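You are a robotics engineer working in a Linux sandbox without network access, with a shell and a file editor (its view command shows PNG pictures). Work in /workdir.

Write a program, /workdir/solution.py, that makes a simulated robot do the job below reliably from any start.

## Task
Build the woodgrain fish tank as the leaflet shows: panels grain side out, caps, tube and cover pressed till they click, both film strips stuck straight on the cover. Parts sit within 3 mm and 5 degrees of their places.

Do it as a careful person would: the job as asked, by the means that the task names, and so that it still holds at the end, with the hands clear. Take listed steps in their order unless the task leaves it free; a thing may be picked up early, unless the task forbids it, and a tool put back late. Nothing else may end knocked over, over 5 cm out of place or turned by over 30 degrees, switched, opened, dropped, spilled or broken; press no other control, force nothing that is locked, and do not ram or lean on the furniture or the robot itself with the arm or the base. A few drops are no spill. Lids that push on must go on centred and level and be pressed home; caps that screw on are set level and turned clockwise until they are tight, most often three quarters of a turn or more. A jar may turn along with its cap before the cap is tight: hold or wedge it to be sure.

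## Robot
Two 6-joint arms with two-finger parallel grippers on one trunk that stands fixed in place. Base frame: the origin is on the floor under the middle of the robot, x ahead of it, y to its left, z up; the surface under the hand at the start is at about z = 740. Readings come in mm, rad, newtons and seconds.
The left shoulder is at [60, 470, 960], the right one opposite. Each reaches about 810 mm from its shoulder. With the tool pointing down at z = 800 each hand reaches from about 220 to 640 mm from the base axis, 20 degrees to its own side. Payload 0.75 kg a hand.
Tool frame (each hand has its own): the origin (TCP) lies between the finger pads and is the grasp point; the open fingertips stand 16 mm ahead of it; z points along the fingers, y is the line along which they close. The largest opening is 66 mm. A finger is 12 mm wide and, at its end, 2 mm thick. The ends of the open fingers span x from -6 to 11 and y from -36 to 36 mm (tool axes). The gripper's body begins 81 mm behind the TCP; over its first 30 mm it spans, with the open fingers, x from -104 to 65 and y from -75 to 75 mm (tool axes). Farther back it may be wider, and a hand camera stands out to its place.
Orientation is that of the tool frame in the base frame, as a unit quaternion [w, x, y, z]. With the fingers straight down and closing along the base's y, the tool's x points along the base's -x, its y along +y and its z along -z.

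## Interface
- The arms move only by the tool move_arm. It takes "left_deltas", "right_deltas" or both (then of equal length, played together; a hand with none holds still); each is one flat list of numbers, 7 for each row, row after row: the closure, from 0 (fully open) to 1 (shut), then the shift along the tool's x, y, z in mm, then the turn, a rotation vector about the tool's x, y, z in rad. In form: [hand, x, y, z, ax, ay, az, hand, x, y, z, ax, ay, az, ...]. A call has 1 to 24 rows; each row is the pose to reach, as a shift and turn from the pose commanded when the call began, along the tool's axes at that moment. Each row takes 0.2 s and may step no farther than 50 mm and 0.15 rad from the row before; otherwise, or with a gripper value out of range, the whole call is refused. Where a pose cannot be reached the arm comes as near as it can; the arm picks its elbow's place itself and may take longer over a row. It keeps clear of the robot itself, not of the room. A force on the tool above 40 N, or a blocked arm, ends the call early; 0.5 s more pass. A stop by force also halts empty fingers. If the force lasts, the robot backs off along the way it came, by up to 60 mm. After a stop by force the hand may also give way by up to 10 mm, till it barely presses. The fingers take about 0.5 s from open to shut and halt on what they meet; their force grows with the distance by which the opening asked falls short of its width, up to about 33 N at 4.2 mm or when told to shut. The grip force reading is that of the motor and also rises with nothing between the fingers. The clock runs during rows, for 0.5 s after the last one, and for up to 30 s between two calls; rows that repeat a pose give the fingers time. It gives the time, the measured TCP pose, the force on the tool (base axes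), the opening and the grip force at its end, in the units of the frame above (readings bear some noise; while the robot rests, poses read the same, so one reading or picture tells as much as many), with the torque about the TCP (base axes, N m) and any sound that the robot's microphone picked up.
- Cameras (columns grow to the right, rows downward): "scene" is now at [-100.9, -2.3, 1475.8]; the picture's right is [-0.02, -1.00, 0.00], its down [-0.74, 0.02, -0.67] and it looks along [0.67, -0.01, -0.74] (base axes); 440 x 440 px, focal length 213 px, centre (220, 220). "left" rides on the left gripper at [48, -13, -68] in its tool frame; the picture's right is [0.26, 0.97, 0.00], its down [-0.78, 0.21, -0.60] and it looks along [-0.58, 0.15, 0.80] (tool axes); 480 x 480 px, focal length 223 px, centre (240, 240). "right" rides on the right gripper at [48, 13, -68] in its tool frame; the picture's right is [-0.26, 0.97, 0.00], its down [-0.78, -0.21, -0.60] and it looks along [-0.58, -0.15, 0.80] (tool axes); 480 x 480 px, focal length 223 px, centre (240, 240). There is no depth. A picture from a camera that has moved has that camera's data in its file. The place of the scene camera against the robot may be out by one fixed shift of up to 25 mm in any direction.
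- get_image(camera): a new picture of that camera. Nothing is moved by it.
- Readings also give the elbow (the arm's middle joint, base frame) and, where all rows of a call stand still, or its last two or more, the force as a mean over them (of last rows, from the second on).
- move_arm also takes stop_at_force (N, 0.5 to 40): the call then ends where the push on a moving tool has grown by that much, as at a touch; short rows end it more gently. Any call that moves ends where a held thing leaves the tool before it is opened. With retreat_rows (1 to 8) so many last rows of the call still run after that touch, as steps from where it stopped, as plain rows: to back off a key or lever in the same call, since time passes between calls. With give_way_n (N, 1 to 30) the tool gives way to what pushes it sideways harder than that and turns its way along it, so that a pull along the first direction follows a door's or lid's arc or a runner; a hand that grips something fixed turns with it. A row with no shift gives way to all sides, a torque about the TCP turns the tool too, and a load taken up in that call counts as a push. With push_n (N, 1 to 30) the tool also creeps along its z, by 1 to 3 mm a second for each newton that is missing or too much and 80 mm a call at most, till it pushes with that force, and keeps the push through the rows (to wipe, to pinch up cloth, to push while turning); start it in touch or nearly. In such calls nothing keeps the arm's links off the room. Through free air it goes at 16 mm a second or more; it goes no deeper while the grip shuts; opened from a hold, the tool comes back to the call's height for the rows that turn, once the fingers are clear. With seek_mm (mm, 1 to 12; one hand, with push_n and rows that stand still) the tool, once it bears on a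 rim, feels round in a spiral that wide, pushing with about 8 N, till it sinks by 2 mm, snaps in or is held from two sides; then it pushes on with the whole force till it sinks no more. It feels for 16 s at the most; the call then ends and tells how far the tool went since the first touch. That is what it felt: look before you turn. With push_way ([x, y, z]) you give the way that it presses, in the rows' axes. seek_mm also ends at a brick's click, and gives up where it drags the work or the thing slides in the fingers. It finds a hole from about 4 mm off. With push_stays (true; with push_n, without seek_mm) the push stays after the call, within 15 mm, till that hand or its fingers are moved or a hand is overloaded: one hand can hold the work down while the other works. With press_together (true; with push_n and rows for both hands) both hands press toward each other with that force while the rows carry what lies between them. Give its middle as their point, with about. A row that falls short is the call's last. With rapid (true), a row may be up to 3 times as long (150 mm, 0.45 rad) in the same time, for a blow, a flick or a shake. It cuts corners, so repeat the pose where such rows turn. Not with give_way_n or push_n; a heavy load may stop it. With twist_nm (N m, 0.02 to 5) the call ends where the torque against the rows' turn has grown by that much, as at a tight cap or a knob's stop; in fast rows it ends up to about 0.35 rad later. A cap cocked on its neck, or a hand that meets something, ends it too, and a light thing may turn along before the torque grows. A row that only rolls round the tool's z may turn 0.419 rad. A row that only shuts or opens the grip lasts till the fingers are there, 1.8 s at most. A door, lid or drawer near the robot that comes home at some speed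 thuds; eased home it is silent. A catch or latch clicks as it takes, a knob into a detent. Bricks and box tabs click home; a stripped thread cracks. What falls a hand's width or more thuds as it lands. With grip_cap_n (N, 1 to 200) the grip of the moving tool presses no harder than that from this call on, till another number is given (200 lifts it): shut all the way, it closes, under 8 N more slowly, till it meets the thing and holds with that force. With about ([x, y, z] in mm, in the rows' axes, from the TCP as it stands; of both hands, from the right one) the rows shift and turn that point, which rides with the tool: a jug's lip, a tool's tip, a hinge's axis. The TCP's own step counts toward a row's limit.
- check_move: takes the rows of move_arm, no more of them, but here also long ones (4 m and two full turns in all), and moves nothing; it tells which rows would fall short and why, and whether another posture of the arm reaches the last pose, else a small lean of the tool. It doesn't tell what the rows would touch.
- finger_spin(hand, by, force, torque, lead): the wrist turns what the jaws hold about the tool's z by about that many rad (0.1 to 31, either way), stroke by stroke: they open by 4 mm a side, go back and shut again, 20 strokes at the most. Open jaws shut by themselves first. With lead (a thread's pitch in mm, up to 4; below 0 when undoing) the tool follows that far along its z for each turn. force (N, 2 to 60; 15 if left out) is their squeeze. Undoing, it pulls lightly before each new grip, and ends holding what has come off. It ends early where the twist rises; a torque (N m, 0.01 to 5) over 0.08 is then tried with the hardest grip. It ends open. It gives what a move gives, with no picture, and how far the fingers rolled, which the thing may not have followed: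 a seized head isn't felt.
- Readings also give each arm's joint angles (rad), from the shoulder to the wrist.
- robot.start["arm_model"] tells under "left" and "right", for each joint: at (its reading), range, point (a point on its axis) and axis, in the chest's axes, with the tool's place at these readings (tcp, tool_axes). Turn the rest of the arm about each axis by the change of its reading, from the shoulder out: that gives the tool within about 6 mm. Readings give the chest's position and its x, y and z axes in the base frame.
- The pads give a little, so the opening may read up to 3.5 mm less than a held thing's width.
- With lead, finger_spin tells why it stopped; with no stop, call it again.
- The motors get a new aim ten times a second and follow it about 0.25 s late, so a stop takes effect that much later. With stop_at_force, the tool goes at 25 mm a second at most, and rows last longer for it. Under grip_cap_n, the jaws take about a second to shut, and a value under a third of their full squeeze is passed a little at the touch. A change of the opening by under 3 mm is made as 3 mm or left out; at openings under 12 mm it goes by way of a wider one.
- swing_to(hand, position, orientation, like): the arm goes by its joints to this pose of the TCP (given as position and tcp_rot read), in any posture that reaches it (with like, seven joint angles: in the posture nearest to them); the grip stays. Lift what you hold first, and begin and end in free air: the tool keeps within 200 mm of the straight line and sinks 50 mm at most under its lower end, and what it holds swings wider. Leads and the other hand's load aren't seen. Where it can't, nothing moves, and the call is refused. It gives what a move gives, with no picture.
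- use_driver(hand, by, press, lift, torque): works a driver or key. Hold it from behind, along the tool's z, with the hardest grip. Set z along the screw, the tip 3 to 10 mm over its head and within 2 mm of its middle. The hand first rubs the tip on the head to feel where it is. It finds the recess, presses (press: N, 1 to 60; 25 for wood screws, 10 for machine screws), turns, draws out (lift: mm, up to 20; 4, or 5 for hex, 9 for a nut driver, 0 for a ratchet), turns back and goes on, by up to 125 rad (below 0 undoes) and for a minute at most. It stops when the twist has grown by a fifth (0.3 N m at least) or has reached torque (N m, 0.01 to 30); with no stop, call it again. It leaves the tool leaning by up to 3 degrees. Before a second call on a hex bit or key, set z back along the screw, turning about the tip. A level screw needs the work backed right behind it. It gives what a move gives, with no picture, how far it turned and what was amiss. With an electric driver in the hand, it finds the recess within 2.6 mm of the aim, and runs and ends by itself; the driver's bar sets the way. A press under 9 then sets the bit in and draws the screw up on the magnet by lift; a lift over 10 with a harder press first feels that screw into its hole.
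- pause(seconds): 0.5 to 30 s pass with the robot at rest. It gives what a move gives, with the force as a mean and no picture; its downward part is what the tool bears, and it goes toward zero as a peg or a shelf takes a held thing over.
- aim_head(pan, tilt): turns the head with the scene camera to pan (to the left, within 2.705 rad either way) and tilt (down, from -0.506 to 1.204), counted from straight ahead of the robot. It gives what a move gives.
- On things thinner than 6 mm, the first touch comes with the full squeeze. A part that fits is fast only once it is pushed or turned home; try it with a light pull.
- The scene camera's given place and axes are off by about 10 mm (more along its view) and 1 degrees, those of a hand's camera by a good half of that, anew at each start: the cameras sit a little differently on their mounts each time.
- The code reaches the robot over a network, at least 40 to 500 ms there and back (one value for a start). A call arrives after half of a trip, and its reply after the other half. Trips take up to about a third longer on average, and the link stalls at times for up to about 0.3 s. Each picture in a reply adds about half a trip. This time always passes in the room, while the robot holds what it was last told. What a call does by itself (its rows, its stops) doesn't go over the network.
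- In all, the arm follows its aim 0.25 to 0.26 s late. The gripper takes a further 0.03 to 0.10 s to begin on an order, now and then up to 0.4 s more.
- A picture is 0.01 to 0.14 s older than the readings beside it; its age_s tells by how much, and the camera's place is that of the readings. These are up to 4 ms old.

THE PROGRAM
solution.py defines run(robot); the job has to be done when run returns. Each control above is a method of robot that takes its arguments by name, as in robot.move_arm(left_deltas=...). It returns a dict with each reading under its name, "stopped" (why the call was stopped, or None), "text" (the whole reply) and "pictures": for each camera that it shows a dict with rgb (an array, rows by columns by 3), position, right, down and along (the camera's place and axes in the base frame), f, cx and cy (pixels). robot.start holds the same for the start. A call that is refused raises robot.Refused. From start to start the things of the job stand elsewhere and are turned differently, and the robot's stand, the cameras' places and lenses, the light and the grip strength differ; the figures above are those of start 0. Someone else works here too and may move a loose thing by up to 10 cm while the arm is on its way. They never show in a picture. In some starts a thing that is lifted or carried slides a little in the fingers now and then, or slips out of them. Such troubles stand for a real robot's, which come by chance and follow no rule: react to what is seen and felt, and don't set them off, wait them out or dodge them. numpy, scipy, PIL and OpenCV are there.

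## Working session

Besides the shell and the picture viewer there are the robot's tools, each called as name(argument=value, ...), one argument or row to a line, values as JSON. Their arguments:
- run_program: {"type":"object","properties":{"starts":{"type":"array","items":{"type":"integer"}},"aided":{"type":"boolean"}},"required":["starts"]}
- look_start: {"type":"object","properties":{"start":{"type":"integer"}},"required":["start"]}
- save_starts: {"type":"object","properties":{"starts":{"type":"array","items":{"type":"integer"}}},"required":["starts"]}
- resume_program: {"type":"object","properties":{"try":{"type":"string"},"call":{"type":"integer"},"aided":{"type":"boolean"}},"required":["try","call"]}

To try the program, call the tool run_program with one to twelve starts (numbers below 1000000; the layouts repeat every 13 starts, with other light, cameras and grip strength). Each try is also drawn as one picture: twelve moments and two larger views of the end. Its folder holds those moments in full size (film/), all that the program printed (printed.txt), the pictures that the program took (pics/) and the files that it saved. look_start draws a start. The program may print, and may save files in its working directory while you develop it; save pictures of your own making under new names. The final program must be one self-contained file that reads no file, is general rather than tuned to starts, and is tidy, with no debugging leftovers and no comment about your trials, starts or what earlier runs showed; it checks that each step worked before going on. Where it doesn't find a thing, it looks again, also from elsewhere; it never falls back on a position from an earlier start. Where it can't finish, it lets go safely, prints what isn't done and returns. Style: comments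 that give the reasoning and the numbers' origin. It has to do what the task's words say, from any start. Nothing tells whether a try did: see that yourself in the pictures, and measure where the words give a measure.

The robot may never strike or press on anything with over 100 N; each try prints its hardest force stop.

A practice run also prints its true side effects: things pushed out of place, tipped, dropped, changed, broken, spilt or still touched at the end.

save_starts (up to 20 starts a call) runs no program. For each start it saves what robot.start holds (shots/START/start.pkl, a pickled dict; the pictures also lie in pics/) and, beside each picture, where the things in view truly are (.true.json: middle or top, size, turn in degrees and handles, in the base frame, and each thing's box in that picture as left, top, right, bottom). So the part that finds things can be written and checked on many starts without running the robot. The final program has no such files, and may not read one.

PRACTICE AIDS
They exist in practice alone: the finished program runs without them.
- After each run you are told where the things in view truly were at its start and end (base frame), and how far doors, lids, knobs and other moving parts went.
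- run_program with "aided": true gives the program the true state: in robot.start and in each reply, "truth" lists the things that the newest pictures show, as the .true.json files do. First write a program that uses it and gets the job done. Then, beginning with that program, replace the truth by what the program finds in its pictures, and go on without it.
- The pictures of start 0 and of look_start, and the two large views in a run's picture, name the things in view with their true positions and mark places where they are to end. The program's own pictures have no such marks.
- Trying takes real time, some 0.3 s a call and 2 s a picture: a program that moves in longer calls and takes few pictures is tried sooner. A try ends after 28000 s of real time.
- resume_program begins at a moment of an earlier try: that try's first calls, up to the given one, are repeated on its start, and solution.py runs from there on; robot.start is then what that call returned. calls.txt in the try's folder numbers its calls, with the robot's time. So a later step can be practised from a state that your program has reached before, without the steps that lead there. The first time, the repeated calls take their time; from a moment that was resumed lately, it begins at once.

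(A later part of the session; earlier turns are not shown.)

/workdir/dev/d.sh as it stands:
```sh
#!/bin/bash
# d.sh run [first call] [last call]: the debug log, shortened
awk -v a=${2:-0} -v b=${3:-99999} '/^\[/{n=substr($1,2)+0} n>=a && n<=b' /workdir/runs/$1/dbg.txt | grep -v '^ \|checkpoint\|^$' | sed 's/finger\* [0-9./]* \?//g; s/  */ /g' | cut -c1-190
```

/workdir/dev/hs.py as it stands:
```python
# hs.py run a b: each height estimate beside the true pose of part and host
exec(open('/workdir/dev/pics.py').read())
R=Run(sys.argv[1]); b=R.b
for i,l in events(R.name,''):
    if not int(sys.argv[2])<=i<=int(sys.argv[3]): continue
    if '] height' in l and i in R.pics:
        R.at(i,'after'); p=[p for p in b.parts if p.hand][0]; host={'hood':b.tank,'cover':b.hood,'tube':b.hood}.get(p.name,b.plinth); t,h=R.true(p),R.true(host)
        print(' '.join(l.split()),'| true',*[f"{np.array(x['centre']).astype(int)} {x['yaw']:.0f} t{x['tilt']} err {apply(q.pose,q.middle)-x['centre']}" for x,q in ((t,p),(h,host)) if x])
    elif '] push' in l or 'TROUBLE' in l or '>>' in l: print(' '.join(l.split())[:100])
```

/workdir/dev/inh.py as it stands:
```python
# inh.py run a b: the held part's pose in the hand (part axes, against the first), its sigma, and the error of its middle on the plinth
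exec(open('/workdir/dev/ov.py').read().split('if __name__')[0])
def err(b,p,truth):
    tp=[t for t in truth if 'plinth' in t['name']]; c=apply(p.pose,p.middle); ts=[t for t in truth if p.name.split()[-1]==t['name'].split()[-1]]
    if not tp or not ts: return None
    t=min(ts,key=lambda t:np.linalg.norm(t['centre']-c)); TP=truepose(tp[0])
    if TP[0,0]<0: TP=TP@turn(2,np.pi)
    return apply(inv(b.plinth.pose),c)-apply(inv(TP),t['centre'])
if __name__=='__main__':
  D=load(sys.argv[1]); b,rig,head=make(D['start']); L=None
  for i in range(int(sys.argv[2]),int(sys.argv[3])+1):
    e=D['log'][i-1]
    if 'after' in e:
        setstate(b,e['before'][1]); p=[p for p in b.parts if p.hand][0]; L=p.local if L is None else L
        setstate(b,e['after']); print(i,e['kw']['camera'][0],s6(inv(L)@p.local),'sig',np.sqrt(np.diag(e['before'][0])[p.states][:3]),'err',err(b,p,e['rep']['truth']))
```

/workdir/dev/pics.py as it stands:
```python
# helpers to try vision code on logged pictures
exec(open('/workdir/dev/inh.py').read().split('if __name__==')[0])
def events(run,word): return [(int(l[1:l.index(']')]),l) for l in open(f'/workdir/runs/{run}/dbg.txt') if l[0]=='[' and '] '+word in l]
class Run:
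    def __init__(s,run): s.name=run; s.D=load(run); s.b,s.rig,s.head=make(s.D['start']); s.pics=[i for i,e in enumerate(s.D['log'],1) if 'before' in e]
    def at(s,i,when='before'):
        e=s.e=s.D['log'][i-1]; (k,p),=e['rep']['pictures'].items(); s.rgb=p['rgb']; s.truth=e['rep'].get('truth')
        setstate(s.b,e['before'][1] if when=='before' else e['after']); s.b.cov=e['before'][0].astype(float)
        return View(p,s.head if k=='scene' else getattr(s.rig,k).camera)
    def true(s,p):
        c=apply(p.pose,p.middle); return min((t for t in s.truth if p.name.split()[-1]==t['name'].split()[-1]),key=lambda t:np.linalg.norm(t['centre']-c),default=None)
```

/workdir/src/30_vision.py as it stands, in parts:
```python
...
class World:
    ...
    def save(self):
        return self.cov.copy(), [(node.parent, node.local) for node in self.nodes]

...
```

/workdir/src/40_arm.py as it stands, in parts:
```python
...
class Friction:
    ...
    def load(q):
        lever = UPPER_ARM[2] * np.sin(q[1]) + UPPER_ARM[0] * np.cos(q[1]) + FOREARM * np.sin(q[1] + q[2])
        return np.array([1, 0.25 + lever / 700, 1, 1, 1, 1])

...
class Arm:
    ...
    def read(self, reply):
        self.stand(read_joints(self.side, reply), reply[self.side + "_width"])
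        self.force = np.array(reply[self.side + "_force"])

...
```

```bash
cd /workdir; python3 dev/hs.py 027_start45 61 110; python3 dev/hs.py 027_start51 105 135; python3 dev/hs.py 027_start47 170 225; dev/d.sh 027_start45 126 140; dev/d.sh 027_start47 115 124
```

```text
[71] height 25.5 at [ 0. 1.3 25. 0.3 0. 0.1] +-1.0 | true [582  10 802] 89 t0 err [-2.1  2.3  1.2] [515  12 777] -91 t0 err [-2.7  2.9  1.4]
[73] push 3 tip [579.5 -44.4 790.7] force [-5. -1.6 5.7] 3s
[74] push 0 tip [580.3 -43.5 794.1] force [-3.8 -1.7 -0.5] 2s
[75] height 5.0 at [-0.3 0.2 4.7 0.2 0.3 -0. ] +-1.4 | true [584  12 782] 89 t0 err [-2.9  1.9  1. ] [516  12 777] -91 t0 err [-2.6  2.9  1.6]
[75] height 5.0 at [-0.3 0.2 4.7 0.2 0.3 -0. ] +-1.4 | true [584  12 782] 89 t0 err [-2.9  1.9  1. ] [516  12 777] -91 t0 err [-2.6  2.9  1.6]
[80] height 25.7 at [ 0.4 0.9 24.9 0.4 -0. 0.1] +-1.0 | true [583  11 801] 89 t1 err [-2.3  2.4  2. ] [516  13 777] -91 t0 err [-2.5  2.   1.4]
[82] push 3 tip [580.9 -43.1 790.7] force [-7.6 -4.2 6.1] 2s
[83] push 0 tip [582.6 -42.2 794.1] force [3. 0.2 0. ] 2s
[84] height 5.6 at [-0.1 -0.2 4.8 0.4 0.5 -0. ] +-1.4 | true [585  13 782] 90 t0 err [-2.4  2.5  1. ] [518  13 777] -90 t0 err [-2.9  2.5  1.5]
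[84] height 5.6 at [-0.1 -0.2 4.8 0.4 0.5 -0. ] +-1.4 | true [585  13 782] 90 t0 err [-2.4  2.5  1. ] [518  13 777] -90 t0 err [-2.9  2.5  1.5]
[89] height 28.3 at [ 0. 0.6 27.6 0.4 0. 0.1] +-1.0 | true [586  13 804] 90 t1 err [-3.1  2.1  1.5] [518  13 777] -90 t0 err [-2.7  2.8  1.3]
[91] push 3 tip [583.5 -42.1 791.2] force [9.6 2.7 9.1]
[92] push 0 tip [583.4 -42. 792.2] force [-3. -0.9 -0.4] 2s
[93] height 3.4 at [-0.1 -0.6 3.3 0. 0.6 0.1] +-1.4 | true [586  14 780] 90 t0 err [-2.8  2.3  1.3] [519  13 777] -90 t0 err [-3.2  2.8  1.3]
[93] height 3.4 at [-0.1 -0.6 3.3 0. 0.6 0.1] +-1.4 | true [586  14 780] 90 t0 err [-2.8  2.3  1.3] [519  13 777] -90 t0 err [-3.2  2.8  1.3]
[115] height 31.3 at [-0. 0.5 30. -0.7 0.7 0.3] +-1.2 | true [573   2 806] 92 t1 err [-1.1  1.6  1.7] [506   0 777] -88 t0 err [-1.4  1.9  1. ]
[117] push 3 tip [571.3 31.2 787.4] force [-1.2 -0.4 7.6] 2s
[118] push 0 tip [572.6 30.2 790.7] force [ 4. -0.8 0.8] 3s
[119] height 5.4 at [-0.3 0.6 3.4 -1.1 0.6 0.6] +-1.6 | true [574   1 780] 92 t0 err [-0.8  1.2  1.2] [507  -1 777] -88 t0 err [-1.4  2.2  1.1]
[119] height 5.4 at [-0.3 0.6 3.4 -1.1 0.6 0.6] +-1.6 | true [574   1 780] 92 t0 err [-0.8  1.2  1.2] [507  -1 777] -88 t0 err [-1.4  2.2  1.1]
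[124] height 26.9 at [ 0.9 -0.5 25.3 -0.9 0.4 0.3] +-1.2 | true [573   1 802] 91 t0 err [-0.6  2.   1.1] [507  -1 777] -89 t0 err [-1.2  1.9  1.2]
[126] push 3 tip [572.8 30.5 787.3] force [-3.9 1.8 8.3] 2s
[127] push 0 tip [573.3 30.3 787.5] force [ 5.4 -0.1 2. ] 2s
[128] height 2.3 at [ 0.1 -0.1 0.2 -1.2 0.3 0.7] +-1.5 | true [575   0 777] 91 t0 err [-1.3  2.4  1. ] [508  -1 777] -89 t0 err [-1.6  1.9  1.3]
[128] height 2.3 at [ 0.1 -0.1 0.2 -1.2 0.3 0.7] +-1.5 | true [575   0 777] 91 t0 err [-1.3  2.4  1. ] [508  -1 777] -89 t0 err [-1.6  1.9  1.3]
[187] height 37.5 at [ 0.3 0.4 35.4 -2. -0.2 -0. ] +-0.8 | true [513 121 813] -180 t3 err [-8.2  0.7 -0.8] [511  15 777] 90 t0 err [-7.3 -0.5 -0.4]
[193] height 37.8 at [ 0.4 0.6 36.2 -1.5 -0.2 0.5] +-0.8 | true [515 121 814] 180 t2 err [-8.1  0.5 -1. ] [513  14 777] 90 t0 err [-8.2  0.4 -0.4]
[198] height 38.3 at [ 0.6 0.4 35.6 -2.5 -0.1 0.3] +-0.8 | true [516 120 813] 179 t3 err [-7.7  0.9 -0.6] [513  14 777] 89 t0 err [-7.6  0.  -0.4]
[198] TROUBLE the short panel won't go home
[209] height 28.6 at [-0.3 0.5 28.5 0.1 -0. 0.2] +-0.9 | true [516 121 806] 179 t1 err [-8.3  0.7 -0.8] [514  14 777] 89 t0 err [-8.4 -0.1 -0.5]
[211] push 3 tip [505.3 121.9 780.7] force [ 0.9 -1.8 5. ] 3s
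[212] push 0 tip [505.4 121.9 780.9] force [-2.3 1.8 -0.9] 2s
[213] height 0.4 at [ 0.6 0. 0. 0.3 0.3 -0.4] +-1.2 | true [514 121 777] 179 t0 err [-8.2  0.7 -0.3] [513  15 777] 89 t0 err [-7.9 -0.1 -0.5]
[213] height 0.4 at [ 0.6 0. 0. 0.3 0.3 -0.4] +-1.2 | true [514 121 777] 179 t0 err [-8.2  0.7 -0.3] [513  15 777] 89 t0 err [-7.9 -0.1 -0.5]
[127] look l 0.96/315
[130] clasp True width 2.7 off [ 0.1 0. -0.9 0. 0.1 0. ] 3s
[132] look l 0.73/273 short panel* 0.91/55 short panel(LOST) 0.03/60
[132] search
[134] look s 0.94/277 short panel* 0.00/0
[136] look r 0.99/768 short panel* 0.00/0
[138] look r 0.98/653 short panel* 0.00/0
[139] find short panel True [-129. 281. 8. 0. -7. 0.] 
[139] plan_route short panel 
[139] plan_route short panel left 0.2 at [ 0. -34. 35.] dir [-0. 0.5 -0.9] to [380. 80. 950.] + right 0.6 at [ 0. 20. 35.] dir [ 0. -0.6 -0.8] to [515. -91. 759.] 
[139] hand_over
[116] look r 0.91/523 short panel 0.53/17
[116] SEATED [-0.1 -0.1 0.5 0.1 0.7 0.1]
[116] ===== 4 advance short panel clock None
[116] plan_route short panel 
[116] plan_route short panel 
[116] plan_route short panel left 0.6 at [ 0. -34. 36.] dir [ 0. 0.5 -0.9] to [380. -80. 950.] + right 0.6 at [ 0. 20. 35.] dir [ 0. -0.6 -0.8] to [504. -92. 757.] 
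[116] plan_route short panel left 0.6 at [ 0. -34. 36.] dir [ 0. 0.5 -0.9] to [380. -80. 950.] + right 0.6 at [ 0. 20. 35.] dir [ 0. -0.6 -0.8] to [504. -92. 757.] 
[116] pick short panel left
[121] look l 0.56/347 short panel 0.11/101 short panel(LOST) 0.10/69
```

```bash
cd /workdir; grep -n "strip" runs/027_start50/dbg.txt | cut -c1-150 | sed 's/finger\* [0-9./]* \?//g; s/  */ /g' | head -30; dev/d.sh 027_start50 490 505; dev/d.sh 027_start45 462 472
```

```text
11:[22] look r 0.93/431 film strip 0.61/18
68:[100] look r 0.87/681 hood 0.07/14 long panel* 0.99/140 film strip 0.60/40 film strip 0.63/62
70:[103] look r 0.88/669 hood 0.07/15 long panel* 1.00/136 film strip 0.47/40
71:[105] look r 0.89/665 hood 0.07/14 long panel* 0.98/138 film strip 0.47/43
75:[109] look r 0.82/603 hood 0.08/13 long panel* 0.77/86 film strip 0.46/39 film strip 0.38/26 cap 0.69/13
78:[112] look r 0.83/633 hood 0.15/13 film strip 0.39/44 film strip 0.60/43 cap 0.67/12
87:[116] look l 0.95/595 film strip 0.53/17
139:[182] look l 0.85/587 film strip(LOST) 0.15/46
143:[192] look s 0.86/320 hood 0.65/31 film strip 0.56/9 cap* 0.00/0
146:[197] find film strip True [-79. -2. 26. -0. 0. -0.] 
208:[266] look l 0.84/488 short panel 0.25/8 film strip 0.53/15 cap* 0.81/16 cap 0.67/9
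266:[325] look r 0.87/903 plinth 0.66/77 cover 0.43/35 tank* 0.97/161 film strip 0.61/46
268:[328] look r 0.87/885 plinth 0.67/78 cover 0.42/33 tank* 0.96/168 film strip 0.62/47
269:[330] look r 0.86/776 plinth 0.63/79 cover 0.40/35 tank* 0.98/131 film strip 0.65/46
273:[334] look r 0.89/720 plinth 0.63/71 cover 0.42/33 tank* 0.98/92 film strip 0.67/42
276:[337] look r 0.90/896 cover 0.42/33 film strip 0.67/46
308:[381] look r 0.96/196 hood* 1.00/83 film strip 0.25/8
397:[483] look l 0.95/441 film strip 0.67/33
412:[499] look l 0.66/286 tank 0.68/19 film strip(LOST) 0.15/66
427: self.lay(strip, self.ends, place)
430: require(self.see_strip(strip, ends.between(), BEND, [3, 0, 1, 0.3, 2, 1.5]), "the film strip has slipped out")
435: File "solution.py", line 2161, in see_strip
436: share, count = tally(self.look(arm.camera).supports.get(strip, (0, 0)) for arm in self.rig.arms)
442: share, count = tally(self.look(arm.camera).supports.get(strip, (0, 0)) for arm in self.rig.arms)
[490] move (0, -4, 12) [-0.4 0.4 10.4 -0.4 0.1 -0.9] [-0.5 2.8 -1. ] [ 0.6 -1.2 -0.5] [(309, 51, 785, 0), (364, 50, 772, 0)] 4s
[491] move (0, -9, 24) [-0.4 -0.1 22.9 -0.2 0.1 -0.8] [ 0.4 0.2 -0.9] [ 0.4 1.4 -0.1] [(309, 50, 791, 0), (364, 50, 772, 0)] 4s
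[492] move (0, -12, 40) [-0.7 0.6 39. 0.1 0.1 -0.8] [-0.5 -0.6 0.2] [ 0.3 1. -0.7] [(309, 51, 803, 0), (364, 50, 772, 0)] 4s
[493] move (0, -6, 55) [-0.6 -0.2 53.9 0.3 0.2 -0.6] [ 0.6 -0.4 0.1] [ 0.6 -0.4 -0.8] [(309, 50, 824, 1), (364, 50, 772, 0)] 3s
[495] move (0, -6, 55) [-0.6 -0.3 51.4 -0.5 0.3 -0.9] [ 1. -0.4 0. ] [-2.4 -1.6 -1.2] [(499, 25, 961, 1), (364, 50, 772, 0)] 12s
[496] move (0, -1, 30) [-0.4 0.8 27.5 -0.6 0.2 -0.9] [ 4.9 -1.4 -0.6] [ 0.5 0.6 -1. ] [(500, 25, 945, 1), (364, 50, 772, 0)] 3s
[497] move (0, np.float64(0.43824238257816095), 14) [-2. 0.4 14.8 0.9 0.2 -1. ] [ 2. -0.5 0.5] [-0.6 -0.1 -1.3] [(498, 25, 932, 1), (364, 50, 772, 0)] 3s
[498] move (0, np.float64(0.5323696954797699), 10) [-1.3 0.9 9.7 -0.7 0.4 -0.8] [ 1.8 -2.1 -1.4] [1.8 2.3 0.3] [(500, 25, 927, 1), (364, 50, 772, 0)] 3s
[499] look l 0.66/286 tank 0.68/19 film strip(LOST) 0.15/66
[500] Traceback (most recent call last):
KeyError: <<run_path>.Part object at 0x7f92e4b152b0>
[462] move (0, -12, 40) [-0.7 0.1 39.2 -0.4 -0.1 1. ] [ 1.6 -0.6 -1.8] [-0.6 -0.7 -0.3] [(360, 0, 804, 1), (415, 0, 772, 0)] 4s
[463] move (0, -6, 55) [ 0.1 -0.5 55.9 -0.4 -0.3 0.7] [ 1.7 -1.5 -1.4] [ 0.9 -0.9 -1.4] [(361, -1, 825, 1), (415, 0, 772, 0)] 3s
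[465] move (0, -6, 55) [-1.5 -0.3 51.5 -0.5 0.4 0.9] [-2.7 0.5 -0.4] [3.8 1.4 0. ] [(552, 6, 962, 0), (415, 0, 772, 0)] 11s
[466] move (0, -1, 30) [-1.1 -0.1 28.8 -0.4 0. 0.6] [-4.5 0.3 -1.1] [2. 1.4 0.3] [(552, 7, 947, 1), (415, 0, 772, 0)] 2s
[467] move (0, np.float64(0.7838499321921144), 14) [-1.8 -0.3 14.2 -1.2 0. 0.3] [-4.2 -0.7 -1.8] [-4. 0.7 -1.4] [(551, 7, 932, 1), (415, 0, 772, 0)] 3s
[468] move (0, np.float64(0.7695810666935616), 10) [-1.3 -1.2 8.8 -0.5 0. 0.3] [ 5.5 -4. -0.1] [ 3.3 2.2 -0.8] [(553, 6, 927, 1), (415, 0, 772, 0)] 3s
[469] look l 0.75/355 plinth 0.67/46 short panel 0.64/97 film strip 0.61/64
[470] look r 0.74/296 film strip(LOST) 0.19/64
[470] see_strip False [-2.3 -1.1 10.4 0.4 0.6 0. ] 3s
[470] TROUBLE the film strip has slipped out
[472] search
```

```bash
cd /workdir; python3 dev/ov.py 027_start50 2 480 499 499- && cp v/a.png v/b.png && python3 dev/ov.py 027_start45 2 480 469 470- && python3 -c "
from PIL import Image
a,b=Image.open('v/b.png'),Image.open('v/a.png'); c=Image.new('RGB',(a.width,a.height+b.height)); c.paste(a,(0,0)); c.paste(b,(0,a.height)); c.save('v/c.png')"; cat > /tmp/w.py <<'E'
exec(open('/workdir/dev/pics.py').read())
for run in ('027_start45','027_start50','027_start48','027_start2','027_start7'):
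    D=load(run); out=[]
    for i,l in events(run,''):
        if '] move (0,' in l or '] dab' in l or '] see_strip' in l:
            if 'dab' in l: i+=3
            r=D['log'][i-1]['rep']
            if 'left_width' in r: out.append(f"{'D' if 'dab' in l else ''}{r['left_width']}/{r['right_width']}")
    print(run,*out[:16],'...',*out[-6:])
E
python3 /tmp/w.py
```

```text
027_start45 0.0/0.0 0.0/0.0 0.0/0.0 0.0/0.0 0.0/0.0 0.0/0.0 0.0/0.0 0.0/0.0 0.0/0.0 ... 0.0/0.0 0.0/0.0 0.0/0.0 0.0/0.0 0.0/0.0 0.0/0.0
027_start50 0.1/0.1 0.1/0.1 0.1/0.1 0.1/0.1 0.1/0.1 0.1/0.1 0.1/0.1 0.1/0.1 0.1/0.1 ... 0.1/0.1 0.1/0.1 0.1/0.1 0.1/0.1 0.1/0.1 0.1/0.1
027_start48 0.0/0.0 0.0/0.0 0.0/0.0 0.0/0.0 0.0/0.0 0.0/0.0 0.0/0.0 0.0/0.0 0.0/0.0 0.0/0.0 0.0/0.0 0.0/0.0 0.0/0.0 D0.0/0.0 D0.0/0.0 0.0/0.0 ... 0.0/0.0 0.0/0.0 0.0/0.0 0.0/0.0 D0.0/0.0 D0.0/0.0
027_start2 0.0/0.0 0.0/0.0 0.0/0.0 0.0/0.0 0.0/0.0 0.0/0.0 0.0/0.0 0.0/0.0 0.0/0.0 0.0/0.0 0.0/0.0 0.0/0.0 0.0/0.0 D0.0/0.0 D0.0/0.0 0.0/0.0 ... 0.0/0.0 0.0/0.0 0.0/0.0 0.0/0.0 D0.0/0.0 D0.0/0.0
027_start7 0.0/0.0 0.0/0.0 0.0/0.0 0.0/0.0 0.0/0.0 0.0/0.0 0.0/0.0 0.0/0.0 0.0/0.0 0.0/0.0 0.0/0.0 0.0/0.0 0.0/0.0 D0.0/0.0 D0.0/0.0 0.0/0.0 ... 0.0/0.0 0.0/0.0 0.0/0.0 0.0/0.0 D0.0/0.0 D0.0/0.0
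```

View /workdir/v/c.png

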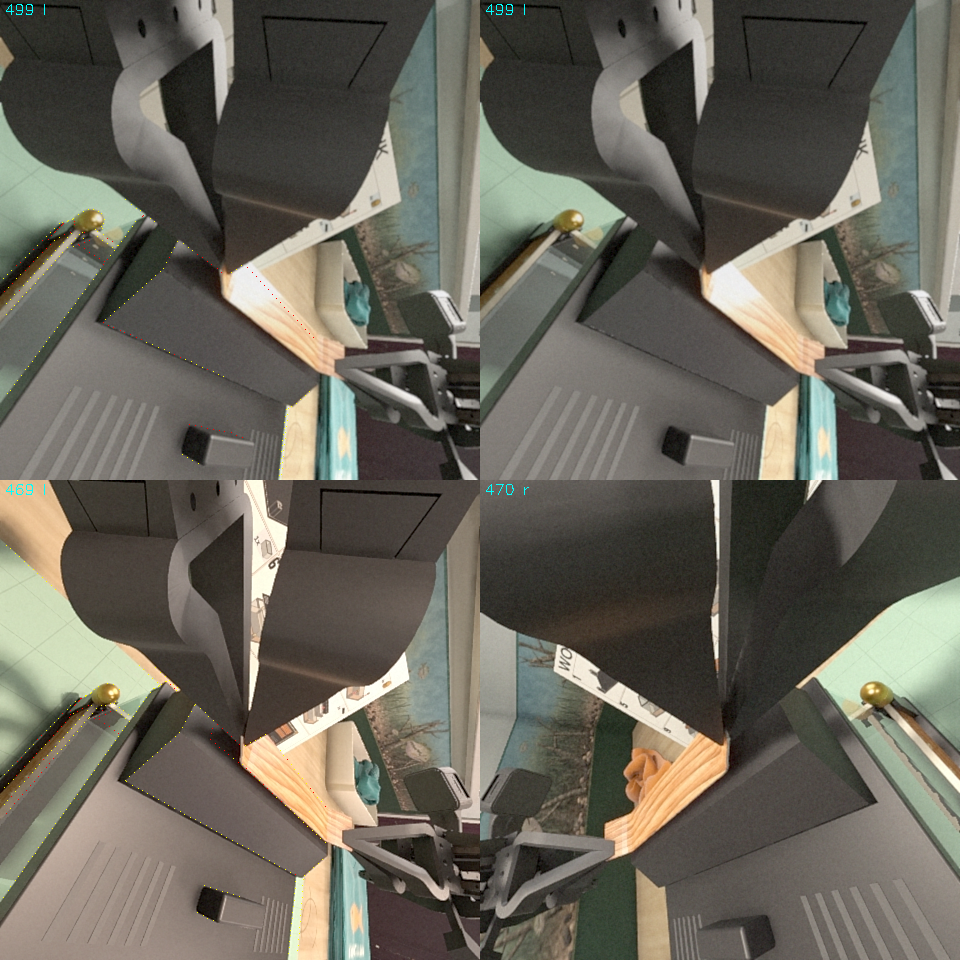

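```bash
cd /workdir; dev/d.sh 027_start46 303 345 | grep -v look | cut -c1-130 | head -24; for s in 48 2 7; do grep -B2 "see_strip" runs/027_start$s/dbg.txt | grep -o "film strip[^ ]* [0-9.]*/[0-9]*\|see_strip [A-Za-z]*" | tr '\n' ' '; echo; done; cat src/20_shapes.py | sed -n 1,32p
```

```text
[303] push 0 tip [389.4 130.4 807.4] force [ 0.4 0.2 -0.5] 5s
[303] TROUBLE the cap won't go home
[304] plan_route cap right 0.5 at [-2. -6. 15.] dir [ 0.2 0.6 -0.8] to [383. 124. 798.] 
[304] insert right
[312] TROUBLE the cap has turned in the fingers
[313] plan_route cap right 0.5 at [-2. -8. 13.] dir [ 0.1 0.5 -0.9] to [383. 124. 798.] 
[313] insert right
[321] TROUBLE the cap has turned in the fingers
[322] plan_route cap right 0.6 at [-2. -8. 13.] dir [ 0.1 0.5 -0.9] to [383. 124. 798.] 
[322] insert right
[330] TROUBLE the cap has turned in the fingers
[331] plan_route cap right 0.7 at [-2. -7. 13.] dir [ 0.1 0.4 -0.9] to [383. 124. 798.] 
[331] insert right
[339] TROUBLE the cap has turned in the fingers
[340] TROUBLE the cap has turned in the fingers
[340] ===== 9 retire clock 645.7
[341] ===== 10 retire clock 650.8
[341] plan_route cap 
[341] TROUBLE no place to set down the cap
[341] plan_route cap 
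[341] TROUBLE no place to set down the cap
[341] plan_route cap 
[341] TROUBLE no place to set down the cap
[341] plan_route cap 
see_strip True see_strip True see_strip True see_strip True film strip 0.69/75 see_strip True see_strip True 
see_strip True see_strip True see_strip True see_strip True see_strip True see_strip True see_strip True see_strip True 
see_strip True film strip 0.62/55 see_strip True see_strip True film strip 0.64/42 see_strip True see_strip True see_strip True 
# ----------------------------------------------------------------------------
# Shapes: every thing is a few convex pieces, which serve both to predict its
# edges in a picture and to keep the hands off it.
# ----------------------------------------------------------------------------

# Each surface's median RGB in pictures balanced on the board, and the spread of its hue.
COLOURS = {
    "table": ((175, 153, 106), 0.1), "board": ((145, 180, 140), 0.1),
    "dark": ((80, 79, 70), 0.1), "dark side": ((33, 34, 28), 0.15),
    "grain": ((220, 150, 90), 0.25), "grain side": ((100, 66, 33), 0.3),
    "pale": ((230, 218, 177), 0.08), "pale side": ((125, 116, 88), 0.08),
    "wood": ((110, 84, 55), 0.2), "white": ((212, 214, 197), 0.1), "silver": ((195, 203, 188), 0.08),
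    "gold": ((112, 104, 40), 0.28),
    # Against these two no edge is sought: it couldn't be told from their own.
    "print": ((212, 214, 197), 0.1), "unknown": ((128, 128, 128), 9.0),
}
COLOUR = {name: i for i, name in enumerate(COLOURS)}
MATERIAL = np.array([COLOUR[name.split()[0]] for name in COLOURS])


class Piece:
    """A convex solid. `paint` is a colour's name or gives one for a face's normal."""

    def __init__(self, points, paint, creases=False, edges=True, glass=False):
        hull = ConvexHull(np.asarray(points, float))
        planes, face = np.unique(hull.equations.round(4) + 0.0, axis=0, return_inverse=True)
        self.points, self.triangles = hull.points[hull.vertices], hull.points[hull.simplices]
        self.normals, self.offsets = planes[:, :3], planes[:, 3]
        self.colours = np.array([COLOUR[paint(n) if callable(paint) else paint] for n in self.normals])
        self.creases, self.glass = creases, glass
        found = [(*np.delete(hull.simplices[i], k), face[i], face[j])
                 for i, others in enumerate(hull.neighbors) for k, j in enumerate(others)
```

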